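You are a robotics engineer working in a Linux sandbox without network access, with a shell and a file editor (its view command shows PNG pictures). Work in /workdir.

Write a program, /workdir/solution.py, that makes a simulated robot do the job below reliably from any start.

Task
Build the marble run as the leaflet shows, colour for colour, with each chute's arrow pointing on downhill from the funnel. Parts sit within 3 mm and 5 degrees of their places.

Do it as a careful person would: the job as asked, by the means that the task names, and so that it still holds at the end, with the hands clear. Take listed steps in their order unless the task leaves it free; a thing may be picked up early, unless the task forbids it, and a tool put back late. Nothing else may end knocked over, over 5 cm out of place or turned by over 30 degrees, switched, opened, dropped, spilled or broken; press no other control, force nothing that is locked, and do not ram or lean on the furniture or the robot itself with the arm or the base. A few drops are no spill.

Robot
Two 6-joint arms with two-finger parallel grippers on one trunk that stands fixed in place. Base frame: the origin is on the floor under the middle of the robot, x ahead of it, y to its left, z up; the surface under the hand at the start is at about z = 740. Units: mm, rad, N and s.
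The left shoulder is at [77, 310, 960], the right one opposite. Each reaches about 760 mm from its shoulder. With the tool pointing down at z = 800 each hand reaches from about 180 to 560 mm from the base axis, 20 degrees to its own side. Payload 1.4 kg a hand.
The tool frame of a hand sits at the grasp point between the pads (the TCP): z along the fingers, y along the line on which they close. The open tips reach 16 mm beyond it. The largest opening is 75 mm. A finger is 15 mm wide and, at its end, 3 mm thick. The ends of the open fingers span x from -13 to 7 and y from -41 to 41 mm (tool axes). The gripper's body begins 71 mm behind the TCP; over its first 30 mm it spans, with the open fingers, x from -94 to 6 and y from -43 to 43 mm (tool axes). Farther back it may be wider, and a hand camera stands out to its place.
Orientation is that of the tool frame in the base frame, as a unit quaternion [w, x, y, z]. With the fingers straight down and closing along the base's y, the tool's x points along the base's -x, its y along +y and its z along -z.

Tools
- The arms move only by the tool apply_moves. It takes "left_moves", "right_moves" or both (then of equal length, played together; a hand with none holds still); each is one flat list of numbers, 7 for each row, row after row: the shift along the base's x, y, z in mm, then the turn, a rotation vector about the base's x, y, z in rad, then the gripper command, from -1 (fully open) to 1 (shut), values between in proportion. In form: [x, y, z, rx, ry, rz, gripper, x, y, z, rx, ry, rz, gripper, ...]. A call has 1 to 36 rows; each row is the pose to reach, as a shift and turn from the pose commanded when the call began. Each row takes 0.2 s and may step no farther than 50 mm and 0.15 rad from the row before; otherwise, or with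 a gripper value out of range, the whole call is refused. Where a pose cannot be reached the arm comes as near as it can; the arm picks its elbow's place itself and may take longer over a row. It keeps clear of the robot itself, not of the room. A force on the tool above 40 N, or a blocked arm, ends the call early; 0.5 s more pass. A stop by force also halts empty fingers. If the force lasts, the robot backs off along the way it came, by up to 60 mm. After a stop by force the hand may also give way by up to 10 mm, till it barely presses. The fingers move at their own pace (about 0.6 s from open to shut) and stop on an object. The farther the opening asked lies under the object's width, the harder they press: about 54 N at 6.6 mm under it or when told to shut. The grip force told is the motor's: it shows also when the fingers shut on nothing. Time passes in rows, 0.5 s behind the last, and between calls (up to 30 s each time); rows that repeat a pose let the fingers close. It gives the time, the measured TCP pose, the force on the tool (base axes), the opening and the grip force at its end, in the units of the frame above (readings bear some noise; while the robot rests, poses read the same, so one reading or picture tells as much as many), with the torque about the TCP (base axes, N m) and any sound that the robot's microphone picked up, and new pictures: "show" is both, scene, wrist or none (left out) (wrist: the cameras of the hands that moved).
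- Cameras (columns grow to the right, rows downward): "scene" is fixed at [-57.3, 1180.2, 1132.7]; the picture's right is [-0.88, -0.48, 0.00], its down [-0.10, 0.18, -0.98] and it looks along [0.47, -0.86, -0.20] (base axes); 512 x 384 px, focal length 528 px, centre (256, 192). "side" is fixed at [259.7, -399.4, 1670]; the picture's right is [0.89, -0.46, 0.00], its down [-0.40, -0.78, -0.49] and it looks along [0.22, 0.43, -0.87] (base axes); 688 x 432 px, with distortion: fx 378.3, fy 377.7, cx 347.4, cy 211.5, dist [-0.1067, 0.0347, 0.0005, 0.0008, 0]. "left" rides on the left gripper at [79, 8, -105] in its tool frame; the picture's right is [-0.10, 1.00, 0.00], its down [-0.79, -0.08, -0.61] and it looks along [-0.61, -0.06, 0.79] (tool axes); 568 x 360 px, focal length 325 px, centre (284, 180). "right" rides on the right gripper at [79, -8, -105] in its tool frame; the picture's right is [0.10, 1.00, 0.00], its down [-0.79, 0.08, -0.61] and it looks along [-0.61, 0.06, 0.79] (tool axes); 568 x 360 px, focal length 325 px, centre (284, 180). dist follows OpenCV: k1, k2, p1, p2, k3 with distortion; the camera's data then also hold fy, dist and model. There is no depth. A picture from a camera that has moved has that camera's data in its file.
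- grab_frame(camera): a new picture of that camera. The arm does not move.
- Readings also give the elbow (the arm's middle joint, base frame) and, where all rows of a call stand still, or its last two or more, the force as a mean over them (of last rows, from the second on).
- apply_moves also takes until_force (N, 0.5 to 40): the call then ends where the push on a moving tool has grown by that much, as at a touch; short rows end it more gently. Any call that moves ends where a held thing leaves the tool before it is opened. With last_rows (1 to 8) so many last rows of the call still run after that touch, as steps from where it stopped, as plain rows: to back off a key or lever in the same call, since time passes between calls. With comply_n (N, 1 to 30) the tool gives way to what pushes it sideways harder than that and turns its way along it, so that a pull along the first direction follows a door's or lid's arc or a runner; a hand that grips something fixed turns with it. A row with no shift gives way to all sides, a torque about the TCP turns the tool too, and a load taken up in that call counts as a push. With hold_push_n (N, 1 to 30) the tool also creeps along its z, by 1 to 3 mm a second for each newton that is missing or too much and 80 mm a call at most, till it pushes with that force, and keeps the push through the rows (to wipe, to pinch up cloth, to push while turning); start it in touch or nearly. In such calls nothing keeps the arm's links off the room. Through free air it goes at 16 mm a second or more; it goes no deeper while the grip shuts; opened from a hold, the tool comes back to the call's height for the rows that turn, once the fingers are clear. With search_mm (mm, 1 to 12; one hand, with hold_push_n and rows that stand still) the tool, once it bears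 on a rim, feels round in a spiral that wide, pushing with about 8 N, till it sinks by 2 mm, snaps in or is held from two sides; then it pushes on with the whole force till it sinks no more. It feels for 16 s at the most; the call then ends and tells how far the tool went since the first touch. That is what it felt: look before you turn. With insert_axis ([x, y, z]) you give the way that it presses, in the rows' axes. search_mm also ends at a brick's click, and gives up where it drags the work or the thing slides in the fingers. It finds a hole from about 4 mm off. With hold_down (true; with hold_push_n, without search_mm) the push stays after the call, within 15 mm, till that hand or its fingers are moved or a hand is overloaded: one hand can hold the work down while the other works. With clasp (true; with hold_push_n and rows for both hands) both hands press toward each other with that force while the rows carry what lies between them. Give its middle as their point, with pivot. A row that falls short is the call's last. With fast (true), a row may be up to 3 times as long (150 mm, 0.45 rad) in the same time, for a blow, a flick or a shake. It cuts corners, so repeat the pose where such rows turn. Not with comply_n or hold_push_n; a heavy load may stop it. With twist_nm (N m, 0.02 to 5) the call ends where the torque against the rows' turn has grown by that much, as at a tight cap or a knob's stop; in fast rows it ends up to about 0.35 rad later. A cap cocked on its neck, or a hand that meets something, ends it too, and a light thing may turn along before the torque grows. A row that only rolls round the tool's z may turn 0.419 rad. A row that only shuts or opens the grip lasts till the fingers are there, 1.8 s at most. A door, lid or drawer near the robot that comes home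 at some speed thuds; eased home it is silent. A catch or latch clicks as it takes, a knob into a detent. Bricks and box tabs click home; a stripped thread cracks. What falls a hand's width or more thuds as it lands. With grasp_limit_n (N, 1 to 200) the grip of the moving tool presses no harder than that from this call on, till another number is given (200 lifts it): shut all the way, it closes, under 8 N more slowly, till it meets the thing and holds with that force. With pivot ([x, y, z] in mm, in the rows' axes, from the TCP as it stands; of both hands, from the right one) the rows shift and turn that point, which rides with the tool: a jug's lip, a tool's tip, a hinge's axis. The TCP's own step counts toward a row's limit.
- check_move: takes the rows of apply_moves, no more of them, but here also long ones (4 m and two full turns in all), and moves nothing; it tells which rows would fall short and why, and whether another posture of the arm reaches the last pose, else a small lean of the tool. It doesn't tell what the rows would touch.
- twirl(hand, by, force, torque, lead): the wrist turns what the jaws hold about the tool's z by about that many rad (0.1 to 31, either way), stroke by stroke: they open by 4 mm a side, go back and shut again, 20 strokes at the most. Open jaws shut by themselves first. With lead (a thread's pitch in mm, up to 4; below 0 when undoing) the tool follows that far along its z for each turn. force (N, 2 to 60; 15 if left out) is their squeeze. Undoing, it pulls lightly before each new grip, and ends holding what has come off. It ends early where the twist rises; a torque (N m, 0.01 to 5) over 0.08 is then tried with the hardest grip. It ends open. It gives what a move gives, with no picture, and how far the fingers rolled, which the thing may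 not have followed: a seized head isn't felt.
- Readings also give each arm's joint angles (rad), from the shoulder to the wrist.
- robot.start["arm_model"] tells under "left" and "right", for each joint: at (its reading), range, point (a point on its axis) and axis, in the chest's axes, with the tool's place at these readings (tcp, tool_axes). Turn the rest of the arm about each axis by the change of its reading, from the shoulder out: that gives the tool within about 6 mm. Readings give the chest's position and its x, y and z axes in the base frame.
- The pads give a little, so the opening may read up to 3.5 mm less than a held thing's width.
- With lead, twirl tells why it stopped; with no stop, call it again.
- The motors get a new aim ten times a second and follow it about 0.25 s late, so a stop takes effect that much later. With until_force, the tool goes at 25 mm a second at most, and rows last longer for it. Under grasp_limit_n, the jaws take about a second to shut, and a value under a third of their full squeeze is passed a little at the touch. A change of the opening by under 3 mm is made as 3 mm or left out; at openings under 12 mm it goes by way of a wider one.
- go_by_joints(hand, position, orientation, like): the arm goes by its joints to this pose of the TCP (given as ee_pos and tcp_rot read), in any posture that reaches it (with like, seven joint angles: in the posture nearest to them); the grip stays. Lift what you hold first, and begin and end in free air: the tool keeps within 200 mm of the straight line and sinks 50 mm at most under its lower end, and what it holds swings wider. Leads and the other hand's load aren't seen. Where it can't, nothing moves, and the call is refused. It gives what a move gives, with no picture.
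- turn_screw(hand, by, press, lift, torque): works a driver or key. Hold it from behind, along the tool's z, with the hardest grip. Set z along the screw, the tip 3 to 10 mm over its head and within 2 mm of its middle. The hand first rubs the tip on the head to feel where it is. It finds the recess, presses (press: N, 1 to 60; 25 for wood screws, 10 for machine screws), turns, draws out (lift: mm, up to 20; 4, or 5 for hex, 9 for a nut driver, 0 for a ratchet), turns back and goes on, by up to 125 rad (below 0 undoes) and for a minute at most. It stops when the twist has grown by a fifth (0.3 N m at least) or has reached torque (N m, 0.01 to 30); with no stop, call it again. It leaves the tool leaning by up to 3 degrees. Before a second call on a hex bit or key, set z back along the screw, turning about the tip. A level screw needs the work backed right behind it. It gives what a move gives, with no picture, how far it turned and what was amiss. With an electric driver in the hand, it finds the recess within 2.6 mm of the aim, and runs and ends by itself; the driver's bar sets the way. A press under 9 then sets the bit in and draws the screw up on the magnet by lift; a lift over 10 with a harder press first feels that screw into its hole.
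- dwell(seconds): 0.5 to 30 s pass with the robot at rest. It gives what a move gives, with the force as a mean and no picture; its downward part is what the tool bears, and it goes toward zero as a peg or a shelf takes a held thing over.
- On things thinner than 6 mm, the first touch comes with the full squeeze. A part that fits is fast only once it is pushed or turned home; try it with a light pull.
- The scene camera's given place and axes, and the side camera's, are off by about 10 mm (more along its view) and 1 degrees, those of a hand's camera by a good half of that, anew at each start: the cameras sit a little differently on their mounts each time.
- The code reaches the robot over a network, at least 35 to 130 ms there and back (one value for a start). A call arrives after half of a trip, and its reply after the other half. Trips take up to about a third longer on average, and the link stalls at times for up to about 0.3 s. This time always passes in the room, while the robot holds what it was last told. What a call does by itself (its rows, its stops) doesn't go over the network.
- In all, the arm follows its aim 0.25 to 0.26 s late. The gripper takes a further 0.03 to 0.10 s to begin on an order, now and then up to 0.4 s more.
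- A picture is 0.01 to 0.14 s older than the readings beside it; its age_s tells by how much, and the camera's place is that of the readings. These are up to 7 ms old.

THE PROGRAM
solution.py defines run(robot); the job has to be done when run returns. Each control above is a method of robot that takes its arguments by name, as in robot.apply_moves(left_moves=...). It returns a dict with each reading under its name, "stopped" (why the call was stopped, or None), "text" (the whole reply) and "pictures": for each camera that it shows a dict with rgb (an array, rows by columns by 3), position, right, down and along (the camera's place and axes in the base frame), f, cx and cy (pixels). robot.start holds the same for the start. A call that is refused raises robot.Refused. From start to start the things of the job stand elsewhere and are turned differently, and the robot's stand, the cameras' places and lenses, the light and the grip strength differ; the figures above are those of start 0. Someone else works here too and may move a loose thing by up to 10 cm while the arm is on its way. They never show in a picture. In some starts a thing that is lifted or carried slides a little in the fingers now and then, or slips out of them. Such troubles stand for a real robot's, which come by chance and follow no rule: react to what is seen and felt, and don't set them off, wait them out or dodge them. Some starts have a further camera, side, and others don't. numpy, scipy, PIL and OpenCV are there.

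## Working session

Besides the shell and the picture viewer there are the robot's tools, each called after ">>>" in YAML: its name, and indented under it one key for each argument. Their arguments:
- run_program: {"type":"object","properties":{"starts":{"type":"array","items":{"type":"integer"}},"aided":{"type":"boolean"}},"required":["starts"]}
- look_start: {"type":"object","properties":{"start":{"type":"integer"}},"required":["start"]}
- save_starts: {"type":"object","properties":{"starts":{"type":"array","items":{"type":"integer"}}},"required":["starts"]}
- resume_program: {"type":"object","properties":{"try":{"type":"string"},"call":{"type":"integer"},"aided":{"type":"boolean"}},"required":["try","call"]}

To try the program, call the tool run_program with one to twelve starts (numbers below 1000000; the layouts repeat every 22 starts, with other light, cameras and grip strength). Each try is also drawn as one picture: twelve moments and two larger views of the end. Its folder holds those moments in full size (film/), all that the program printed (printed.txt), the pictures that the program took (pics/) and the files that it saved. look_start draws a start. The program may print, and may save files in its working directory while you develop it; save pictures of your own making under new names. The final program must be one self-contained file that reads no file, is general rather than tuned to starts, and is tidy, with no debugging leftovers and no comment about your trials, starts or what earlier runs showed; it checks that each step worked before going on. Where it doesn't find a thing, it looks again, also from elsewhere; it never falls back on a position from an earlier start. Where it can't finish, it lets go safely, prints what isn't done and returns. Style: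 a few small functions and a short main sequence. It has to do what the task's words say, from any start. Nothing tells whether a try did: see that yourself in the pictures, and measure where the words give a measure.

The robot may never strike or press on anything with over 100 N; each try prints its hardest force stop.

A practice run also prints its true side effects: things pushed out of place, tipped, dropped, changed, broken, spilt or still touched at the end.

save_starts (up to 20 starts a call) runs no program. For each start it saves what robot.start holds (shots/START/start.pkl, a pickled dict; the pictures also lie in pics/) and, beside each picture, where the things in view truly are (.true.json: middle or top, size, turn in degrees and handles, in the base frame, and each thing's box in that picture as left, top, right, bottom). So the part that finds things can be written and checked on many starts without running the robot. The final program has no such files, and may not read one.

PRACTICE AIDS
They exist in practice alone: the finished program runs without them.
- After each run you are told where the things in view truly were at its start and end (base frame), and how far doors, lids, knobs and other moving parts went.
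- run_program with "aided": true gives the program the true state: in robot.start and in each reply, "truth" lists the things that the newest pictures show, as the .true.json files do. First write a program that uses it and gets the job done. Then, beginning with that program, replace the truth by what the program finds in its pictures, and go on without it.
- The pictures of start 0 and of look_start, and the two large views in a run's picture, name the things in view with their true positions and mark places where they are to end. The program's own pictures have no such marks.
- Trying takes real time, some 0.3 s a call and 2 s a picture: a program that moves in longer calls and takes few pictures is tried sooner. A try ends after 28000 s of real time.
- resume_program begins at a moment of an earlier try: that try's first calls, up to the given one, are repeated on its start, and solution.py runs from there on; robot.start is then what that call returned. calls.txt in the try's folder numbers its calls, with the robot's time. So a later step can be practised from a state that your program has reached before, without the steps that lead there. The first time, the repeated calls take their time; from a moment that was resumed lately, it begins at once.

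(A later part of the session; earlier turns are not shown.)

```bash
cd /workdir; cat src/a_geometry.py
```

```text
"""Builds the marble run of the leaflet with two arms and their hand cameras.

Units are mm and rad. A pose is a 4 x 4 matrix; most geometry also takes stacks of poses.
"""
from collections import Counter, namedtuple
from contextlib import suppress
from functools import lru_cache
from itertools import product, tee

import cv2
import numpy as np
from scipy.linalg import block_diag
from scipy.optimize import least_squares
from scipy.spatial.transform import Rotation

TABLE = 740.0
SOCKETS = {"red": (-55, 55), "blue": (55, 55), "yellow": (55, -55), "green": (-55, -55)}
FIRST_FOOT, STOREY, SPIGOT = 20.0, 48.0, 10.0

# A place of the leaflet: the part, the towers it stands in (a chute's arrow points from the
# first to the second) and its storey.
Place = namedtuple("Place", "colour kind towers storey")
LEAFLET = [
    [Place(colour, "column", (colour,), 0) for colour in ("red", "blue", "yellow", "green")],
    [Place("blue", "column", ("blue",), 1), Place("red", "column", ("red",), 1)],
    [Place("teal", "chute", ("yellow", "green"), 1)],
    [Place("red", "column", ("red",), 2)],
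    [Place("purple", "chute", ("blue", "yellow"), 2)],
    [Place("orange", "chute", ("red", "blue"), 3)],
    [Place("pink", "turret", ("blue",), 4), Place("pink", "turret", ("green",), 2),
     Place("pink", "turret", ("yellow",), 3), Place("yellow", "funnel", ("red",), 4)],
]
PLACES = [place for step in LEAFLET for place in step]


# ---------------------------------------------------------------- poses

X, Y, Z = 0, 1, 2


def shift(offset):
    offset = np.asarray(offset, float)
    pose = np.tile(np.eye(4), offset.shape[:-1] + (1, 1))
    pose[..., :3, 3] = offset
    return pose


def turn(axis, angle):
    pose = np.tile(np.eye(4), np.shape(angle) + (1, 1))
    i, j = (axis + 1) % 3, (axis + 2) % 3
    pose[..., i, i] = pose[..., j, j] = np.cos(angle)
    pose[..., j, i], pose[..., i, j] = np.sin(angle), -np.sin(angle)
    return pose


def twist(motion):
    """The pose for a shift and a rotation vector."""
    pose = shift(motion[:3])
    pose[:3, :3] = Rotation.from_rotvec(motion[3:6]).as_matrix()
    return pose


def difference(goal, pose):
    """The shift and the rotation vector from pose to goal, in the outer frame's axes."""
    turned = Rotation.from_matrix(goal[:3, :3] @ pose[:3, :3].T)
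    return np.r_[goal[:3, 3] - pose[:3, 3], turned.as_rotvec()]


def near(pose, other, distance, angle):
    change = difference(pose, other)
    return norm(change[:3]) < distance and norm(change[3:]) < angle


def moved(pose, points):
    return np.asarray(points) @ np.swapaxes(pose[..., :3, :3], -1, -2) + pose[..., None, :3, 3]


def raised(pose, height):
    return shift((0, 0, height)) @ pose


def aim(heading, pitch):
    """The tool pointing down, then leaning forward by pitch, its jaws closing level."""
    return turn(Z, heading) @ turn(Y, np.pi - pitch)


def unit(vector):
    return vector / norm(vector)


inverse, norm = np.linalg.inv, np.linalg.norm


# ---------------------------------------------------------------- the arm

SIDES = {"left": 1, "right": -1}
LINKS = [((0, 0, 0), Z), ((20, 0, 0), Y), ((0, 0, 264), Y), ((245, 0, 60), Y),
         ((0, 0, -74.3), X), ((0, 0, 0), Z)]
FLANGE = turn(Y, np.pi) @ shift((44, 0, 166))
UPPER_ARM, FOREARM, ELBOW_BEND, LEAST_BEND = 264.0, np.hypot(245, 60), np.arctan2(245, 60), 0.12
LIMITS = np.array([[-2.4, -1.5, LEAST_BEND - ELBOW_BEND, -3.08, -1.5, -2.03],
                   [2.4, 2.0, 1.45, -0.05, 1.5, 2.03]])


def shoulder(side):
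    return np.array([60.0, 300.0 * SIDES[side], 960.0])


def joint_frames(side, q):
    """The poses of the six joints and of the tool."""
    frames = [shift(shoulder(side))]
    for i, (offset, axis) in enumerate(LINKS):
        frames.append(frames[-1] @ shift(offset) @ turn(axis, q[..., i]))
    return frames[1:] + [frames[-1] @ FLANGE]


def tool_pose(side, q):
    return joint_frames(side, q)[-1]


def jacobian(side, q, point):
    """How a point riding with the tool shifts and turns with each joint."""
    frames = joint_frames(side, q)
    axes = np.array([frame[:3, axis] for frame, (_, axis) in zip(frames, LINKS)])
    levers = point - np.array([frame[:3, 3] for frame in frames[:6]])
    return np.vstack([np.cross(axes, levers).T, axes.T])


def solve_joints(side, pose, least_bend=LEAST_BEND):
    """The joint angles for a pose, with the elbow all but straight where it is out of reach."""
    wrist = pose @ inverse(FLANGE)
    x, y, z = np.moveaxis(wrist[..., :3, 3] - shoulder(side), -1, 0)
    heading = np.arctan2(y, x)
    m = turn(Z, -heading) @ wrist
    lean = np.arctan2(m[..., 0, 2], m[..., 2, 2])
    out, up = np.hypot(x, y) - 20 + 74.3 * np.sin(lean), z + 74.3 * np.cos(lean)
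    cosine = (out ** 2 + up ** 2 - UPPER_ARM ** 2 - FOREARM ** 2) / (2 * UPPER_ARM * FOREARM)
    bend = np.maximum(np.arccos(np.clip(cosine, -1, 1)), least_bend)
    lift = np.arctan2(out, up) - np.arctan2(FOREARM * np.sin(bend),
                                            UPPER_ARM + FOREARM * np.cos(bend))
    elbow = bend - ELBOW_BEND
    return np.stack([heading, lift, elbow, lean - lift - elbow,
                     -np.arcsin(np.clip(m[..., 1, 2], -1, 1)),
                     np.arctan2(m[..., 1, 0], m[..., 1, 1])], -1)


def bend_of(q):
    return q[..., 2] + ELBOW_BEND


def leeway(q):
    """How far the joints are from the nearest of their limits."""
    return np.minimum(q - LIMITS[0], LIMITS[1] - q).min(-1)


# The outline of a finger in the tool frame, with y counted from its pad.
FINGER = np.array([[-48.3, 1.8, -33.6], [-6.4, -0.3, 13.7], [4.7, 0.2, 15.4], [5.5, 2.4, 15.2],
                   [5.7, 7.3, -12.3], [5.8, 23.7, -51.8]])


def nominal_mount(side):
    """The hand camera in the tool frame: x right, y down, z along its view."""
    s = SIDES[side]
    axes = [[-0.1 * s, 0.995, 0], [-0.787, -0.08 * s, -0.611], [-0.608, -0.0615 * s, 0.791]]
    pose = shift((79, 7.8 * s, -104.7))
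    pose[:3, :3] = Rotation.from_matrix(np.transpose(axes)).as_matrix()
    return pose


def both_fingers(points, gap):
    points = points + (0, gap / 2, 0)
    return np.vstack([points, points * (1, -1, 1)])


def along(corners, counts):
    """Points spread over the sides of a chain of corners."""
    corners = np.asarray(corners, float)
    return np.vstack([a + (np.arange(n)[:, None] + 0.5) / max(n, 1) * (b - a)
                      for a, b, n in zip(corners, corners[1:], counts)])


def grid(*ranges):
    return np.stack(np.meshgrid(*ranges, indexing="ij"), -1).reshape(-1, len(ranges)).astype(float)


def hand_points(mount, gap):
    """Points on the outside of the fingers, gripper, camera and wrist, in the tool frame."""
    finger = np.vstack([FINGER[1:], along(FINGER, (5, 0, 0, 2, 3)),
                        [(-6, 2.5, 13), (-18, 5, -3), (-30, 9, -18), (-48, 12, -34),
                         (-66, 14, -56), (-28, 20, -52)]])
    body = grid((-94, -69, -44, -19, 6), (-43, -22, 0, 22, 43), (-66,))
    sides = grid((-94, -44, 6), (-45, 0, 45), (-101, -140))
    wrist = grid((-125, -85, -5), (-38, 0, 38), (-150, -200))
    camera = moved(mount, grid((-13, 0, 13), (-13, 13), (-27, -14, -1)))
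    stalk = along([(6, 0, -116), camera.mean(0)], (4,)) + (0, 0, 4)
    return np.vstack([both_fingers(finger, gap), body, sides, wrist, camera, stalk])


def forearm_points(side, q):
    """Points on the lower side of the forearm and of the wrist's motors."""
    frames = joint_frames(side, q)
    return np.concatenate([moved(frames[2], grid((80, 130, 180, 230, 280), (-35, 0, 35), (22,))),
                           moved(frames[3], grid((-40, 40), (-40, 0, 40), (-40, -100)))], -2)


# ---------------------------------------------------------------- the parts

RING = np.linspace(0, 2 * np.pi, 48, endpoint=False)
TUBE, PLUG, CHAMFER = 17.6, 14.4, 1.3


def lathe(profile, x=0, y=0):
    return np.vstack([np.c_[x + r * np.cos(RING), y + r * np.sin(RING), np.full(len(RING), z)]
                      for r, z in profile])


def stem(top, x=0):
    return [lathe([(PLUG - CHAMFER, 0), (PLUG, CHAMFER), (PLUG, SPIGOT)], x),
            lathe([(TUBE, SPIGOT), (TUBE, top)], x)]


def trough(start, end):
    return np.array([(x, y, z - 0.131 * x) for x in (start, end) for y in (-12.5, 12.5)
                     for z in (19.2, 32.8)])


# The convex pieces of each kind of part; z runs up from its foot, a chute's arrow along x.
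SHAPES = {
    "column": stem(58),
    "turret": stem(22) + [lathe([(21.9, 22), (21.9, 30.3), (2.1, 55.8)])],
    "funnel": stem(34) + [lathe([(TUBE, 34), (39.5, 50), (39.5, 57.6)])],
    "chute": stem(58, -55) + stem(58, 55) + [trough(-42, 0), trough(0, 42)],
}
PLATE = moved(turn(Z, np.arange(4) * np.pi / 2), np.vstack(
    [lathe([(18, 0), (18, 14.5)], 76.3, 76.3)[np.tile(RING < 1.6, 2)],
     grid((94.3,), np.linspace(-70, 70, 15), (0, 14.5))])).reshape(-1, 3)
FEET = {kind: np.array([(-55.0, 0, 0), (55.0, 0, 0)] if kind == "chute" else [(0.0, 0, 0)])
        for kind in SHAPES}

# Each kind as short upright drums (x, y, z, radius, half height), for keeping clear of it.
DRUMS = {
    "column": [(0, 0, z, TUBE, 7) for z in (7, 22, 37, 51)],
    "turret": [(0, 0, 9, TUBE, 9), (0, 0, 26, 22, 5), (0, 0, 36, 17, 5), (0, 0, 48, 9, 8)],
    "funnel": [(0, 0, 9, TUBE, 9), (0, 0, 27, TUBE, 9), (0, 0, 41, 30, 5), (0, 0, 52, 39.5, 6)],
    "chute": [(x, 0, z, TUBE, 7) for x in (-55, 55) for z in (7, 22, 37, 51)]
             + [(x, 0, 26 - 0.131 * x, 13.5, 7) for x in range(-33, 34, 11)],
    "base": [(x, y, 2, 25, 2) for x, y in grid(*[np.linspace(-70, 70, 6)] * 2)]
            + [(0.97 * x, 0.97 * y, 7, 7, 7.5) for x, y, z in PLATE if z == 0]
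            + [(x, y, 15, TUBE, 15) for x, y in SOCKETS.values()],
}


def seat(place):
    """The pose of a place in the frame of the base."""
    first, last = np.array(SOCKETS[place.towers[0]]), np.array(SOCKETS[place.towers[-1]])
    x, y = last - first
    return shift((*(first + last) / 2, FIRST_FOOT + STOREY * place.storey)) @ turn(Z, np.arctan2(y, x))


def coloured_pieces(colour, kind):
    if kind != "base":
        return [(colour, piece) for piece in SHAPES[kind]]
    sockets = [(name, lathe(profile, *at)) for name, at in SOCKETS.items()
               for profile in ([(22.3, 3.4), (TUBE, 7.5)], [(TUBE, 7.5), (TUBE, 29.8)])]
    return [("pale", PLATE)] + sockets


def turned_like(kind, pose, model):
    """Of the poses in which a part looks and fits the same, the one turned most like the model."""
    m = pose[:3, :3].T @ model[:3, :3]
    return pose if kind == "chute" else pose @ turn(Z, np.arctan2(m[1, 0] - m[0, 1], m[0, 0] + m[1, 1]))


def upright(pose):
    return pose[Z, Z] > 0.95


def on_table(kind, pose):
    """The pose shifted up or down till the part touches the table."""
    points = PLATE if kind == "base" else np.vstack(SHAPES[kind])
    return raised(pose, TABLE - moved(pose, points)[:, Z].min())


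class Thing:
    """A part or the base. Its pose is kept in the frame of what carries it: the table (None),
    the base or an arm."""

    def __init__(self, colour, kind, pose):
        self.colour, self.kind, self.local = colour, kind, pose
        self.pieces = coloured_pieces(colour, kind)
        self.carrier = self.place = self.held = self.hold = None
        self.rim = TABLE
        self.change, self.seen, self.arrow = np.zeros(6), 0, 0.0

    @property
    def pose(self):
        return self.local if self.carrier is None else self.carrier.pose @ self.local

    def visible_pieces(self):
        """The pieces, placed, without the spigots that are sunk below the rim they go into."""
        pieces = [(colour, moved(self.pose, piece)) for colour, piece in self.pieces]
        return [(colour, points) for colour, points in pieces if points[:, Z].mean() > self.rim]

    def motion(self):
        """The twist about the origin that each element of a correction gives the thing."""
        motion = np.eye(6)
        motion[:3, 3:] = np.cross(self.pose[:3, 3], np.eye(3)).T
        return motion

    def correct(self, change):
        """Shifts the thing and turns it about its foot, in the base frame's axes."""
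        to_own = self.pose[:3, :3].T
        self.local = self.local @ twist(np.r_[to_own @ change[:3], to_own @ change[3:]])

    def __str__(self):
        return f"{self.colour} {self.kind}"
```

```bash
cd /workdir; cat src/b_vision.py | head -380
```

```text
# ---------------------------------------------------------------- pictures

# For each colour, rows of weights on a pixel's log(rgb + 0.05), rgb and 1: the best row wins.
COLOURS = {
    "red": [(7, -7.8, -11.3, 31.9, -55.3, 56.1, -33.2)],
    "orange": [(18.1, 10.4, -36.2, -33.7, -61.3, 133.1, -29.3),
               (-2.9, 10.1, -24.7, 39.8, -27.9, 27.1, -46.9)],
    "yellow": [(4.2, 28.2, -51.1, -51.7, -43.3, 157, -51.1),
               (-5.4, 34.8, -35.6, -34.3, 24.8, 30.1, -20.7)],
    "green": [(-11.1, 44.3, -32.3, -75.9, -0.5, 82.6, 4)],
    "teal": [(-19.7, 31.5, -11.5, -74.7, 0.2, 72.7, 7.9)],
    "blue": [(-12.7, 11.8, 3.3, -47.7, -71, 113.6, 13.5)],
    "purple": [(4.7, -4.3, -1.9, -38.1, -90.6, 134.8, 2.5)],
    "pink": [(7, -0.7, -10.2, 4.9, -106.4, 118.1, -8.5),
             (-10.5, 40.8, -38.4, 10.9, -149, 173.5, -22.7)],
    "pale": [(0.4, 15.5, -14.7, -54.7, -32.7, 93.3, 9.9),
             (-1.1, 17.3, -19.9, -25, -48.8, 87, -9.1)],
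    "table": [(3.6, 21.1, -25.4, -43.8, -55.7, 89.9, 4.9),
              (-0.7, 17.1, -19.8, -26.2, -48.2, 86.3, -8.4),
              (1.5, 13.3, -4.9, -12, -31.7, 2.2, 25.9),
              (0, 0, 0, 0, 0, 0, 0)],
}
SHADE = {name: i for i, name in enumerate(COLOURS)}
DARK, FAVOUR = 0.24, 30
FOCAL, NEAREST, CENTRE, SIZE = 324.8, 8.0, np.array([283.5, 179.5]), np.array([568, 360])

# A piece of a thing as drawn; points on its visible outline, hollow on the rim of a tube's dark
# opening; and how well the thing shows in a picture.
Patch = namedtuple("Patch", "distance thing shade pixels points")
Outline = namedtuple("Outline", "points pixels normals shades hollow")
Match = namedtuple("Match", "area share fill bare edges support")


def to_pixels(points):
    return CENTRE + FOCAL * points[..., :2] / np.maximum(points[..., 2:], 1)


def sample(image, pixels, outside=None):
    border = cv2.BORDER_REPLICATE if outside is None else cv2.BORDER_CONSTANT
    return cv2.remap(image, pixels.astype(np.float32), None, cv2.INTER_LINEAR,
                     borderMode=border, borderValue=outside or 0)


def across(image, pixels, normals, steps):
    return sample(image, pixels[:, None] + steps[:, None] * normals[:, None])


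def classify(rgb):
    """For each colour, a map of how likely the pixels are to have it."""
    soft = cv2.GaussianBlur(rgb, (0, 0), 0.7).reshape(-1, 3).T
    features = np.vstack([np.log(soft + 0.05), soft, np.ones_like(soft[:1])])
    scores = [np.float32(rows) @ features for rows in COLOURS.values()]
    highest = np.vstack(scores).max(0)
    odds = np.array([np.exp(np.maximum(score - highest, -30)).sum(0) for score in scores])
    return (odds / odds.sum(0)).reshape(-1, *rgb.shape[:2])


def finger_edges(mount, gap):
    """Points on the fingers' outlines, and their normals in the picture."""
    counts = (24, 3, 2, 10, 18) if gap > 20 else (0, 0, 2, 10, 18)
    points = along(FINGER, counts)
    ahead = points + 0.01 * np.repeat(np.diff(FINGER, axis=0), counts, 0)
    points, ahead = both_fingers(points, gap), both_fingers(ahead, gap)
    tangents = to_pixels(moved(inverse(mount), ahead)) - to_pixels(moved(inverse(mount), points))
    return points, tangents[:, ::-1] * (1, -1) / norm(tangents, axis=1)[:, None]


def contrast(slopes, pixels, normals):
    return norm(sum(sample(slopes[i], pixels) * normals[..., i, None] for i in (X, Y)), axis=-1)


def find_mount(side, shots):
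    """Where the hand camera really sits, from the fingers in pictures at several openings."""
    nominal, slopes = nominal_mount(side), []
    for gap, rgb in shots:
        soft = cv2.GaussianBlur(np.sqrt(rgb.astype(np.float32) / 255), (0, 0), 1.0)
        slopes.append((gap, (cv2.Sobel(soft, -1, 1, 0) / 8, cv2.Sobel(soft, -1, 0, 1) / 8)))

    def best_shift(depth):
        shifts, score = grid(np.arange(-14, 14.1, 0.7), np.arange(-14, 14.1, 0.7), (depth,)), 0
        for gap, slope in slopes:
            points, normals = finger_edges(nominal, gap)
            edge = contrast(slope, to_pixels(moved(inverse(nominal), points) - shifts[:, None]), normals)
            score = score + (edge / (edge + 0.02)).mean(1)
        return score.max(), tuple(shifts[score.argmax()])

    def misfit(change):
        errors = [((to_pixels(moved(inverse(nominal @ twist(change)), points)) - pixels) * normals).sum(1)
                  * weights for points, pixels, normals, weights in found]
        errors = 2 * np.concatenate(errors)
        return np.r_[np.sign(errors) * np.sqrt(np.log1p(errors ** 2)) / 2, change / np.repeat((6, 0.01), 3)]

    change = np.r_[max(best_shift(depth) for depth in range(-20, 21, 2))[1], 0, 0, 0]
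    for reach in (4, 2.5, 2.5):
        mount, steps, found = nominal @ twist(change), np.arange(-reach, reach + 0.1, 0.25), []
        for gap, slope in slopes:
            points, normals = finger_edges(mount, gap)
            pixels = to_pixels(moved(inverse(mount), points))
            edge = contrast(slope, pixels[:, None] + steps[:, None] * normals[:, None], normals[:, None])
            peak = edge.max(1)
            ridge = np.maximum(edge - 0.7 * peak[:, None], 1e-9)
            offsets = ridge @ steps / ridge.sum(1)
            found.append((points, pixels + offsets[:, None] * normals, normals, peak / (peak + 0.02)))
        change = least_squares(misfit, change, x_scale=np.repeat((1, 0.005), 3), max_nfev=15).x
    return nominal @ twist(change)


def finger_mask(mount, gap):
    mask = np.zeros(SIZE[::-1], np.uint8)
    fingers = both_fingers(np.vstack([FINGER, [(5.8, 23.7, -64), (-70, 2, -64)]]), gap)
    rail = np.array([(9, -70, -62), (9, 70, -62), (-60, 70, -66), (-60, -70, -66.0)])
    for corners in np.split(fingers, 2) + [rail]:
        cv2.fillPoly(mask, [np.rint(to_pixels(moved(inverse(mount), corners))).astype(np.int32)], 1)
    return cv2.dilate(mask, np.ones((7, 7), np.uint8)) > 0


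class View:
    """A picture of a hand camera, and the comparison of things with it."""

    def __init__(self, arm, rgb):
        self.arm, rgb = arm, rgb.astype(np.float32) / 255
        self.light, self.shades = rgb ** 2.2, classify(rgb)
        self.hidden = finger_mask(arm.mount, arm.gap)
        brightness = cv2.blur(rgb, (3, 3)).max(2)
        self.dark = np.float32((brightness < DARK * np.median(brightness[~self.hidden])) & ~self.hidden)
        self.patches = self.labels = None

    @property
    def camera(self):
        return self.arm.pose @ self.arm.mount

    def draw(self, things):
        """Paints the things' pieces from back to front; labels tells the piece at each pixel."""
        to_camera, self.patches = inverse(self.camera), []
        for thing in things:
            for colour, points in thing.visible_pieces():
                seen = moved(to_camera, points)
                pixels = CENTRE + FOCAL * seen[:, :2] / np.maximum(seen[:, 2:], NEAREST)
                if seen[:, Z].max() > NEAREST and (pixels.max(0) > 0).all() and (pixels.min(0) < SIZE).all():
                    hull = cv2.convexHull(pixels.astype(np.float32), returnPoints=False)[:, 0]
                    distance = np.inf if colour == "pale" else norm(seen.mean(0))
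                    self.patches.append(Patch(distance, thing, SHADE[colour], pixels[hull], points[hull]))
        self.patches.sort(key=lambda patch: -patch.distance)
        self.labels = np.full(SIZE[::-1], -1, np.int16)
        for label, patch in enumerate(self.patches):
            cv2.fillConvexPoly(self.labels, np.rint(patch.pixels * 16).astype(np.int32), label, shift=4)
        self.painted = np.array([patch.shade for patch in self.patches] + [-1])

    def expect(self, things):
        """Favours, among the parts' colours, those drawn nearby: shade and gloss falsify them."""
        self.draw(things)
        painted, colours = self.painted[self.labels], self.shades[:SHADE["pale"]]
        nearby = [cv2.dilate(np.uint8(painted == i), np.ones((41, 41), np.uint8)) for i in range(len(colours))]
        favoured = colours * (1 + FAVOUR * np.float32(nearby))
        colours[:] = favoured * (colours.sum(0) / favoured.sum(0))

    def owned(self, things):
        return np.array([patch.thing in things for patch in self.patches] + [False])

    def outline(self, thing):
        """Where the drawn thing borders on something farther back of another colour."""
        rows = [np.zeros((0, 6))]
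        for label in np.flatnonzero(self.owned([thing])):
            patch = self.patches[label]
            sides = np.roll(patch.pixels, -1, 0) - patch.pixels
            lengths = np.maximum(norm(sides, axis=1), 1e-6)
            ends = np.cumsum(lengths)
            steps = np.arange(0, ends[-1] - 1e-3, max(8 if patch.shade == SHADE["pale"] else 3, ends[-1] / 500))
            i = np.searchsorted(ends, steps, "right")
            back = ((ends[i] - steps) / lengths[i])[:, None]
            points = patch.points[i] * back + np.roll(patch.points, -1, 0)[i] * (1 - back)
            rows.append(np.c_[points, sides[i, ::-1] * (1, -1) / lengths[i, None], np.full(len(i), label)])
        rows = np.vstack(rows)
        seen = moved(inverse(self.camera), rows[:, :3])
        pixels = to_pixels(seen)
        inside = ((pixels > 5) & (pixels < SIZE - 6)).all(1) & (seen[:, Z] > 5 * NEAREST)
        pixels, normals, label = pixels[inside], rows[inside, 3:5], rows[inside, 5].astype(int)
        inner, edge, outer = (tuple(np.rint(pixels + step * normals).astype(int).T[::-1]) for step in (-1.5, 0, 2.5))
        inner, outer, shades = self.labels[inner], self.labels[outer], self.painted[label]
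        keep = (self.owned([thing])[inner] & (self.painted[inner] == shades) & (outer < label)
                & (self.painted[outer] != shades) & ~self.hidden[edge])
        points = rows[inside, :3][keep]
        hollow = (moved(inverse(thing.pose), points)[:, Z] > STOREY + SPIGOT - 0.1)
        return Outline(points, pixels[keep], normals[keep], shades[keep], hollow)

    def edges(self, outline, reach):
        """How far outside each outline point its colour really ends, and whether it does."""
        if not len(outline.pixels):
            return np.zeros(0), np.zeros(0, bool)
        steps, width = np.arange(-reach - 3, reach + 3.1, 0.5), 6
        shade = np.zeros((len(outline.pixels), len(steps) + 1), np.float32)
        for index in np.unique(outline.shades):
            own = outline.shades == index
            shade[own, 1:] = across(self.shades[index], outline.pixels[own], outline.normals[own], steps)
        opening = across(self.dark, outline.pixels, outline.normals, steps) * outline.hollow[:, None]
        shade[:, 1:] = np.maximum(shade[:, 1:], opening)
        sums, i = np.cumsum(shade, 1), np.arange(width, len(steps) - width)
        drops = (sums[:, i] - sums[:, i - width] - sums[:, i + width + 1] + sums[:, i + 1]) / width
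        best = np.argmax(drops * (1 - 0.3 * (steps[i] / reach) ** 2), 1)
        offsets = steps[i][best]
        offsets += self.sharpest_step(outline, offsets)
        offsets += self.middle_of_step(outline, offsets)
        return offsets, drops[np.arange(len(best)), best] > 0.4

    def scale(self, outline):
        """The pixels to a millimetre at each outline point."""
        return FOCAL / norm(outline.points - self.camera[:3, 3], axis=1)

    def profiles(self, outline, offsets, steps):
        return across(self.light, outline.pixels + offsets[:, None] * outline.normals, outline.normals, steps)

    def sharpest_step(self, outline, offsets):
        """How far on the light changes most: a glossy flank loses its colour before it ends."""
        steps = np.arange(-3, 6.1, 0.5)
        light, steps = np.sqrt(self.profiles(outline, offsets, steps)), steps[2:-2]
        likely = np.where(steps > 0, 1 + self.scale(outline)[:, None], 1.5)
        return steps[np.argmax(norm(light[:, 4:] - light[:, :-4], axis=2) / (1 + (steps / likely) ** 2), 1)]

    def middle_of_step(self, outline, offsets):
        """How far on the light is half way from what is inside to what is outside."""
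        light = self.profiles(outline, offsets, np.arange(-2.5, 2.6, 0.25))
        light = light - light[:, -2:].mean(1, keepdims=True)
        step = light[:, :2].mean(1, keepdims=True)
        share = np.clip((light * step).sum(2) / ((step * step).sum(2) + 1e-8), 0, 1)
        return 0.25 * (share.sum(1) - share[:, [0, -1]].mean(1)) - 2.5

    def sensitivity(self, outline):
        """How far each outline point moves outward in the picture with a twist of its thing."""
        camera = self.camera
        seen = moved(inverse(camera), outline.points)
        slope = np.c_[outline.normals, -(outline.normals * seen[:, :2]).sum(1) / seen[:, Z]]
        slope = (slope * FOCAL / seen[:, 2:]) @ camera[:3, :3].T
        return np.c_[slope, np.cross(outline.points, slope)]

    def biases(self, outline):
        """How far, in pixels, blur may shift a whole outline, and shade its top and its bottom."""
        upward, scale = outline.normals @ self.camera[Z, :2], self.scale(outline)
        return np.c_[np.full(len(scale), 0.2), 0.5 * scale * np.maximum(upward, 0),
                     0.35 * scale * np.maximum(-upward, 0)]

    def best_shift(self, things, radius):
        """The shift in pixels that brings the drawn things best onto their colours."""
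        coloured = self.owned(things) & (self.painted != SHADE["pale"])
        pixels = np.argwhere(coloured[self.labels] & ~self.hidden)
        pixels = pixels[::len(pixels) // 500 + 1]
        shades = self.painted[self.labels[tuple(pixels.T)]]
        shifts = grid(*[np.arange(-radius, radius + 1, 3)] * 2)
        scores = -0.1 * (len(pixels) + 1) * (norm(shifts, axis=1) / radius) ** 2
        for index in np.unique(shades):
            image = np.where(self.hidden, np.float32(0.5), self.shades[index])
            scores += sample(image, pixels[shades == index, ::-1] + shifts[:, None], 0.5).sum(1)
        return shifts[scores.argmax()]

    def match(self, thing):
        """How much of the drawn thing is visible, has its colour, is bare and has its edges."""
        visible = self.owned([thing])[self.labels] & ~self.hidden
        rows, columns = np.nonzero(visible)
        own, lit = self.shades[self.painted[self.labels[visible]], rows, columns], 1 - self.dark[visible]
        background = [SHADE["table"]] + [SHADE["pale"]] * (thing.kind != "base")
        bare = lit @ sum(self.shades[shade][visible] for shade in background)
        outline = self.outline(thing)
        offsets, found = self.edges(outline, 4)
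        found &= abs(offsets) < 1.2 + np.where(outline.hollow, 1.1, 0.5) * self.scale(outline)
        area, edges = np.maximum(lit, own).sum(), len(found)
        share = self.votes(np.float32(visible), thing.pose[None], core_points(thing.kind))[0]
        return Match(area, share, own.sum() / max(area, 1), bare / max(area, 1), edges,
                     found.sum() / max(edges, 1))

    def unexplained(self, colour):
        """A map with 1 where the colour shows but isn't drawn, 0 where it may be covered, else -1."""
        painted = self.painted[self.labels]
        drawn = cv2.dilate(np.uint8(painted == SHADE[colour]), np.ones((7, 7), np.uint8)) > 0
        free = np.uint8((self.shades[SHADE[colour]] > 0.5) & ~drawn & ~self.hidden)
        free = cv2.morphologyEx(free, cv2.MORPH_OPEN, np.ones((3, 3), np.uint8)) > 0
        covered = self.hidden | drawn | ((painted >= 0) & (painted != SHADE["pale"]))
        return np.select([free, covered], [1, 0], -1).astype(np.float32)

    def votes(self, image, poses, points):
        """The mean of a map over the points, for each pose."""
        seen = moved((inverse(self.camera) @ poses).astype(np.float32), np.float32(points))
        return np.concatenate([sample(image, to_pixels(some), 0.0).mean(1)
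                               for some in np.array_split(seen, len(seen) // 30000 + 1)])

    def on_level(self, pixel, height):
        """Where the line of sight through a pixel meets a level plane, if it does."""
        camera = self.camera
        ray = camera[:3, :3] @ np.r_[(pixel - CENTRE) / FOCAL, 1]
        return camera[:3, 3] + ray * (height - camera[Z, 3]) / ray[Z] if ray[Z] < -0.08 else None


# ---------------------------------------------------------------- the world

STOCK = Counter(place[:2] for place in PLACES)
# How far, in pixels, edges are sought in the rounds of a fit, and how much blur swells an outline.
ROUGH_TO_FINE, SWELL = (14, 9, 5, 3, 2), 0.17

# The attitudes in which each kind can lie on the table when it isn't upright.
FALLEN = {
    "column": [turn(Y, np.pi / 2), turn(Y, np.pi)],
    "turret": [turn(Y, 1.24), turn(Y, np.pi / 2), turn(Y, 2.23)],
    "funnel": [turn(Y, 1.1), turn(Y, np.pi)],
    "chute": [turn(Y, np.pi / 2) @ turn(Z, side * np.pi / 2) for side in (1, -1)] + [turn(Y, np.pi)],
}


def spread(level, height, tilt, yaw):
    """The covariance of a thing's pose."""
    return np.diag(np.square([level, level, height, tilt, tilt, yaw]))


RESTING, SEATED = spread(20, 0.4, 0.004, 0.3), spread(0.6, 0.3, 0.004, 0.005)
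RELEASED, ANYHOW = spread(0.8, 3, 0.03, 0.01), spread(15, 15, 0.3, 0.3)

# What each mm and rad by which a held part would have slid counts against believing it.
UNLIKELY = np.repeat((0.008, 0.5), 3)


def in_fingers(thing, swing=0.0):
    """The covariance of a held part's pose: it may shift a little and turn about the pads."""
    axes, contact = thing.carrier.pose[:3, :3], (thing.carrier.pose - thing.pose)[:3, 3]
    turns = {"funnel": (0.06, 0.03, 0.06), "chute": (0.04, 0.03, 0.04)}.get(thing.kind, (0.025, 0.008, 0.025))
    modes = [(*way, 0, 0, 0) for way in 1.5 * np.eye(3)]
    modes += [(*np.cross(contact, axis), *axis) for axis in (axes * np.add(turns, (0, swing, 0))).T]
    return np.transpose(modes) @ modes


def slipped_poses(thing):
    """Poses that a held part may have slid or turned into."""
    pose, hand = thing.pose, thing.carrier.pose
    poses = [hand @ turn(Y, swing) @ thing.local for swing in (0, -0.2, 0.2, -0.4, 0.4)]
    if thing.kind == "chute":
        tube = shift((np.copysign(55, inverse(thing.local)[X, 3]), 0, 0))
        poses += [pose @ tube @ turn(Z, yaw) @ inverse(tube) for yaw in (-0.15, 0.15)]
    return poses + [raised(pose, -8)]


def lying(pose):
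    return abs(pose[Z, Z]) < 0.9


def lookalike_poses(thing):
    """Poses in which a part that has tumbled would look much the same."""
    pose, axis = thing.pose, Z if lying(thing.pose) else X
    middle = shift(moved(pose, [(0, 0, 29)])[0]) @ turn(Z, np.arctan2(pose[Y, axis], pose[X, axis]))
    return [on_table(thing.kind, middle @ turn(Z, yaw) @ attitude @ shift((0, 0, -29)))
            for attitude in [np.eye(4)] + FALLEN[thing.kind] if lying(pose) or not lying(attitude)
            for yaw in (0, np.pi)]


def carriers(member):
    return [] if member is None else [member] + carriers(member.carrier)


def fit(view, scene, subjects, members, prior, reaches, shifts=None):
    """Moves the members (arms and things) so that the subjects' outlines meet their edges in the
    picture: an iterated Kalman update. Returns the members' new covariance."""
    for reach in reaches:
        view.draw(scene)
        motions, terms = [member.motion() for member in members], []
        for thing in subjects:
            outline, chain = view.outline(thing), carriers(thing)
            if shifts:
                offsets = outline.normals @ shifts[thing]
                found = np.ones(len(offsets), bool)
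            else:
                offsets, found = view.edges(outline, reach)
            if found.sum() > 4:
                link = np.hstack([motion * ((member in chain) - (member is view.arm))
                                  for member, motion in zip(members, motions)])
                terms.append((link, view.sensitivity(outline)[found], offsets[found] - SWELL,
                              view.biases(outline)[found]))
        change = np.concatenate([member.change for member in members])
        step, noise = 0 * change, reach / 4
        for _ in range(3):
            information, pull = 0 * prior, 0 * change
            for link, rows, offsets, biases in terms:
                weights = 1 / (3 * (noise ** 2 + (offsets - rows @ (link @ step)) ** 2))[:, None]
                share = np.linalg.solve(biases.T @ (weights * biases) + np.eye(3), biases.T @ (weights * rows))
                weighted = weights * (rows - biases @ share)
                information += link.T @ (weighted.T @ rows) @ link
```

```bash
cd /workdir; cat src/b_vision.py | tail -n +381
```

```text
                pull += link.T @ (weighted.T @ offsets)
            posterior = np.linalg.solve(np.eye(len(step)) + prior @ information, prior)
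            step = posterior @ (pull + information @ change) - change
        for member, share in zip(members, np.split(step, np.cumsum([len(m.change) for m in members]))):
            member.correct(share)
            member.change = member.change + share
    return (posterior + posterior.T) / 2


def judged(match):
    return match.area > 150 and match.edges > 12


def shows(match, support=0.5):
    return judged(match) and match.fill > 0.6 and match.support > support


class World:
    """All that is known: the arms' errors and the things' poses, with their joint covariance."""

    def __init__(self, arms):
        self.arms, self.things, self.base, self.pictures = arms, [], None, 0
        self.lost, self.dropped = set(), set()
        self.covariance = block_diag(*[arm.first_spread() for arm in arms])

    def span(self, member):
        members = self.arms + self.things
        start = sum(len(other.change) for other in members[:members.index(member)])
        return slice(start, start + len(member.change))

    def loosen(self, member, covariance):
        self.covariance[self.span(member), self.span(member)] += covariance

    def put(self, thing, pose, covariance, carrier=None):
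        """Starts the estimate of a thing afresh."""
        if thing not in self.things:
            self.things.append(thing)
            self.covariance = np.pad(self.covariance, (0, 6))
        thing.carrier, thing.change = carrier, np.zeros(6)
        thing.local = thing.held = pose if carrier is None else inverse(carrier.pose) @ pose
        self.covariance[self.span(thing)] = self.covariance[:, self.span(thing)] = 0
        self.loosen(thing, covariance)

    def take(self, part, arm, hold, grip):
        """The fingers have closed on a part and have pushed this point of it to their middle."""
        aside = moved(inverse(arm.pose) @ part.pose, [grip])[0, Y]
        part.place, part.hold, part.rim, part.seen = None, hold, TABLE, -1
        self.put(part, shift(-aside * arm.pose[:3, Y]) @ part.pose, ANYHOW, arm)

    def let_go(self, part, place):
        pose = part.pose
        if place:
            self.put(part, turned_like(part.kind, self.goal(place), pose), RELEASED)
        elif upright(pose):
            yaw = np.arctan2(pose[Y, X], pose[X, X])
            self.put(part, shift((*pose[:2, 3], TABLE)) @ turn(Z, yaw), RESTING / 25)
        else:
            self.put(part, on_table(part.kind, pose), RELEASED + RESTING / 25)

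    def goal(self, place):
        """Where a part is to sit: on its place, as far off it as what it stands in is."""
        pose, offsets = self.base.pose @ seat(place), []
        for foot in moved(pose, FEET[place.kind]):
            below = [top - foot for thing in self.things if thing.place is not None
                     for top in moved(thing.pose, FEET[thing.kind] + (0, 0, STOREY))]
            offsets.append(next((offset for offset in below if norm(offset) < 5), np.zeros(3)))
        return shift(np.mean(offsets, 0)) @ pose

    def empty_places(self, colour, kind):
        return [place for place in PLACES if place[:2] == (colour, kind) and not self.seated(place)]

    def adopt(self, view):
        """Counts the parts that are seen to sit in a place as built in."""
        for part in self.loose():
            for place in self.empty_places(part.colour, part.kind):
                goal = turned_like(part.kind, self.goal(place), part.pose)
                if part.seen == self.pictures and near(part.pose, goal, 16, 0.3):
                    part.rim = goal[Z, 3] + SPIGOT
                    pose, match = self.refit(view, part, goal, RELEASED)
                    if match.support > view.match(part).support - 0.1 and in_place(pose, goal, part.kind):
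                        self.put(part, pose, SEATED, self.base)
                        part.place = place

    def forget(self, thing):
        for axis in (0, 1):
            self.covariance = np.delete(self.covariance, self.span(thing), axis)
        self.things.remove(thing)
        self.lost.add((thing.colour, thing.kind))
        if thing.carrier is not None:
            self.dropped.add((thing.colour, thing.kind))

    def tumbled(self, thing):
        """Whether a loose part lies, or may have come down the wrong way up."""
        return thing in self.loose() and (not upright(thing.pose) or (thing.colour, thing.kind) in self.dropped)

    def parts(self, colour, kind):
        return [thing for thing in self.things if (thing.colour, thing.kind) == (colour, kind)]

    def loose(self):
        return [thing for thing in self.things if thing.carrier is None and thing is not self.base]

    def covered(self, part):
        """Whether another part's foot is in or just above one of its tubes."""
        tops = moved(part.pose, FEET[part.kind] + (0, 0, STOREY))
        return any(norm(tops - foot, axis=1).min() < 15 for other in self.things if other is not self.base
                   for foot in moved(other.pose, FEET[other.kind]))

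    def complete(self):
        return self.base is not None and len(self.things) > sum(STOCK.values())

    def seated(self, place):
        return next((thing for thing in self.things if thing.place == place), None)

    def update(self, view):
        """Brings all estimates in line with a new picture."""
        self.pictures += 1
        self.age(view.arm)
        view.expect(self.things)
        posterior = self.track(view, 30 if view.arm.located else 72)
        if self.find_base(view):
            posterior = self.track(view, 12)
        if self.base is not None and view.arm.located and self.recheck(view) | self.discover(view):
            posterior = self.fit_all(view, ROUGH_TO_FINE[2:])
        self.covariance = posterior
        self.check_arrows(view)
        self.adopt(view)

    def age(self, arm):
        """Allows for what may have changed since the last picture."""
        self.loosen(arm, arm.drift())
        for member in self.arms + self.things:
            member.change = 0 * member.change
        for thing in self.things:
            if thing.place is not None:
                self.put(thing, self.base.pose @ seat(thing.place), SEATED, self.base)
            elif thing.carrier is None:
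                self.loosen(thing, spread(0.4, 0, 0, 0.004))
            else:
                self.put(thing, thing.carrier.pose @ thing.held, in_fingers(thing), thing.carrier)

    def fit_all(self, view, reaches, shifts=None):
        return fit(view, self.things, self.things, self.arms + self.things, self.covariance, reaches, shifts)

    def track(self, view, radius):
        view.draw(self.things)
        standing = [thing for thing in self.things if thing.carrier is not view.arm]
        offset = view.best_shift(standing, radius)
        self.fit_all(view, (8,), {thing: offset * (thing in standing) for thing in self.things})
        return self.fit_all(view, ((20,) if radius > 40 else ()) + ROUGH_TO_FINE)

    def refit(self, view, thing, pose, covariance):
        """Fits one thing alone, from a guess. Returns its pose and match, and leaves it as it was."""
        before = thing.local, thing.change
        thing.local = pose if thing.carrier is None else inverse(thing.carrier.pose) @ pose
        thing.change = np.zeros(6)
        scene = self.things + [thing] * (thing not in self.things)
        fit(view, scene, [thing], [thing], covariance, ROUGH_TO_FINE)
        view.draw(scene)
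        result = thing.pose, view.match(thing)
        thing.local, thing.change = before
        view.draw(self.things)
        return result

    def find_base(self, view):
        """Searches the whole table for the base, unless it is where it was thought to be."""
        if self.base is not None:
            view.draw(self.things)
            match = view.match(self.base)
            view.arm.located |= shows(match)
            witnessed = any(shows(view.match(thing), 0.6) for thing in self.things if thing.place)
            if shows(match, 0.35) or (view.arm.located and (witnessed or match.area < 4000 or match.edges < 40)):
                return False
        base, arm = self.base or Thing("white", "base", np.eye(4)), view.arm
        poses = (shift(grid(np.arange(400, 800, 12), np.arange(-300, 300, 12), (TABLE,)))[:, None]
                 @ turn(Z, np.radians(np.arange(0, 360, 10)))).reshape(-1, 4, 4)
        maps = np.where(view.hidden, 0, 2 * view.shades - 1).astype(np.float32)
        marks = [(SHADE[name], lathe([(11, 20)], *at)[::12]) for name, at in SOCKETS.items()]
        marks.append((SHADE["pale"], grid((-80, 0, 80), (-80, 0, 80), (6,))))
        options, wrist = [], arm.first_spread()[3 + WRIST] / JOINT_ERROR[WRIST] ** 2
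        for lean in (0,) if arm.located else (-0.1, -0.05, 0, 0.05, 0.1):
            arm.correct(lean * wrist)
            votes = sum(view.votes(maps[shade], poses, points) for shade, points in marks)
            arm.correct(-lean * wrist)
            options.append((votes.max(), lean, votes.argmax()))
        votes, lean, best = max(options)
        if votes < 2 or (arm.located and not shows(self.refit(view, base, poses[best], RESTING)[1])):
            return False
        arm.correct(lean * wrist)
        arm.change = arm.change + lean * wrist
        self.base, arm.located = base, True
        self.put(base, poses[best], RESTING)
        return True

    def recheck(self, view):
        """Follows the parts that aren't where they were thought to be, or gives them up."""
        view.draw(self.things)
        changed = False
        for thing, match in [(thing, view.match(thing)) for thing in self.things]:
            if thing.carrier is view.arm:
                changed |= self.follow_load(view, thing, match)
            elif self.tumbled(thing) and judged(match) and self.follow_fallen(view, thing, match):
                changed = True
            elif shows(match, 0.4 if match.fill > 0.85 else 0.5):
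                thing.seen = self.pictures
            elif judged(match) and thing is not self.base:
                changed |= self.follow(view, thing, match)
        return changed

    def follow_load(self, view, part, match):
        """Takes the way a part sits in the fingers anew when it is first seen there or has slid."""
        pose, covariance = part.pose, 9 * in_fingers(part, 0.03)
        if match.support < 0.85 and pose[Z, 3] > part.rim - 5:
            fits = [self.refit(view, part, guess, covariance) for guess in slipped_poses(part)]
            gain, pose = max(((better.support - match.support - norm(difference(pose, part.pose) * UNLIKELY), pose)
                              for pose, better in fits if better.edges > 0.6 * match.edges),
                             key=lambda entry: entry[0], default=(0, pose))
            if gain > 0.1:
                self.put(part, pose, in_fingers(part), view.arm)
                return True
        if part.seen < 0:
            part.held = part.local
        part.seen = self.pictures
        return False

    def follow_fallen(self, view, part, match):
        """Takes another way for a fallen part to lie if that fits the picture clearly better."""
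        fits = [self.refit(view, part, guess, RESTING) for guess in lookalike_poses(part)]
        pose, better = max(fits, key=lambda fit: fit[1].support * fit[1].fill * shows(fit[1]))
        if not shows(better, max(0.6, match.support + 0.08)) or better.edges < 0.7 * match.edges:
            return False
        self.put(part, pose, RESTING)
        part.seen = self.pictures
        return True

    def follow(self, view, thing, match):
        resting = thing.carrier is None and (thing.pose[Z, Z] > 0.99 or not upright(thing.pose))
        free = match.share > 0.4 and match.edges > 40 and not self.covered(thing)
        for covariance in [RESTING] * int(resting) + [ANYHOW] * int(free):
            pose, better = self.refit(view, thing, thing.pose, covariance)
            sunk = thing.place is not None and pose[Z, 3] < thing.pose[Z, 3] - 4
            if shows(better, max(0.65, match.support + 0.3)) and better.edges > 0.6 * match.edges and not sunk:
                if thing.place is not None and not in_place(pose, self.goal(thing.place), thing.kind):
                    thing.place, thing.carrier, thing.rim = None, None, TABLE
                self.put(thing, pose, covariance, thing.carrier)
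                thing.seen = self.pictures
                return True
        gone = match.bare > 0.45 and match.fill < 0.3 and match.share > 0.15
        wrong = match.share > 0.6 and match.fill < 0.8 and thing.carrier is None
        if match.support < 0.3 and (gone or wrong):
            self.forget(thing)
            return True
        return False

    def discover(self, view):
        """Looks for parts in the patches of colour that no known thing accounts for."""
        changed = False
        view.draw(self.things)
        for colour in sorted({colour for colour, _ in STOCK}):
            image = view.unexplained(colour)
            _, blobs, stats, middles = cv2.connectedComponentsWithStats(np.uint8(image > 0))
            for blob in 1 + np.argsort(-stats[1:, cv2.CC_STAT_AREA])[:5]:
                spot, area = view.on_level(middles[blob], TABLE + 28), (image[blobs == blob] > 0).sum()
                if spot is None or norm(spot[:2]) > 900:
                    continue
                if area * (norm(spot - view.camera[:3, 3]) / FOCAL) ** 2 > 600 and area > 120:
                    changed |= self.identify(view, colour, image, spot)
                    view.draw(self.things)
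                    image = view.unexplained(colour)
        return changed

    def identify(self, view, colour, image, spot):
        kinds = [kind for shade, kind in STOCK if shade == colour]
        missing = [kind for kind in kinds if len(self.parts(colour, kind)) < STOCK[colour, kind]]
        standing = ((kind, pose) for kind in kinds for pose in guesses(view, kind, np.eye(4), image, spot))
        built_in = ((kind, self.goal(place)) for kind in missing for place in self.empty_places(colour, kind)
                    if view.votes(image, self.goal(place)[None], core_points(kind))[0] > 0.3)
        fallen, leaning = tee((kind, pose) for kind in missing if (colour, kind) in self.lost
                              for attitude in FALLEN[kind] for pose in guesses(view, kind, attitude, image, spot))
        for choices, covariance in ((standing, RESTING), (built_in, ANYHOW / 25), (fallen, RESTING),
                                    (leaning, ANYHOW / 9)):
            found = []
            for kind, guess in choices:
                thing = Thing(colour, kind, np.eye(4))
                pose, match = self.refit(view, thing, guess, covariance)
                if shows(match, 0.6 if kind in missing else 0.75) and match.edges > 20:
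                    found.append((match.support ** 2 * match.fill * match.edges ** 0.5, thing, pose, match))
            if found:
                _, thing, pose, match = max(found, key=lambda entry: entry[0])
                clear = match.share > (0.65 if upright(pose) else 0.85)
                return clear and self.admit(thing, pose, covariance, thing.kind in missing)
        return False

    def admit(self, thing, pose, covariance, missing):
        """Takes in a new part, in place of the one longest unseen if its stock is complete."""
        if not missing:
            stale = [other for other in self.parts(thing.colour, thing.kind)
                     if other in self.loose() and other.seen < self.pictures]
            if not stale:
                return False
            self.forget(min(stale, key=lambda other: other.seen))
        self.put(thing, pose, covariance)
        thing.seen = self.pictures
        return True

    def check_arrows(self, view):
        """Gathers evidence on which way the troughs of the loose chutes slope."""
        chutes = [thing for thing in self.loose() if thing.kind == "chute" and thing.pose[Z, Z] > 0.9]
        for sign in (1, -1):
            view.draw(self.things)
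            for chute in chutes:
                match = view.match(chute)
                chute.arrow += sign * match.support * match.edges
            for chute in chutes:
                chute.local = chute.local @ turn(Z, np.pi)
        for chute in chutes:
            if chute.arrow < 0:
                chute.arrow = -chute.arrow
                self.put(chute, chute.pose @ turn(Z, np.pi), RESTING)


@lru_cache(None)
def core_points(kind):
    return np.vstack([lathe([(0.8 * r, z)], x, y)[::8] for x, y, z, r, _ in DRUMS[kind]])


def guesses(view, kind, attitude, image, spot):
    """The likeliest poses near a spot for a part in this attitude, either way round."""
    symmetric = kind != "chute" and abs(attitude[Z, Z]) > 0.99
    yaws = np.radians(np.arange(0, 1 if symmetric else 360, 10))
    centred = on_table(kind, attitude @ shift((0, 0, -29)))
    offsets = np.arange(-60, 61, 4 if symmetric else 6)
    poses = shift(grid(offsets + spot[X], offsets + spot[Y], (0,)))[:, None] @ turn(Z, yaws) @ centred
    votes = view.votes(image, poses.reshape(-1, 4, 4), core_points(kind)).reshape(poses.shape[:2])
    best, yaw = np.unravel_index(votes.argmax(), votes.shape)
    if votes.max() < 0.45:
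        return []
    return [poses[best, yaw]] + ([] if symmetric else [poses[best, (yaw + 18) % 36]])


def in_place(pose, goal, kind):
    """Whether a part at this pose has gone all the way down into its place."""
    off = moved(inverse(goal) @ pose, FEET[kind]) - FEET[kind]
    return (-6 < off[:, Z].min() and off[:, Z].max() < 2.4 and norm(off[:, :2], axis=1).max() < 5
            and pose[Z, Z] > np.cos(0.06))
```

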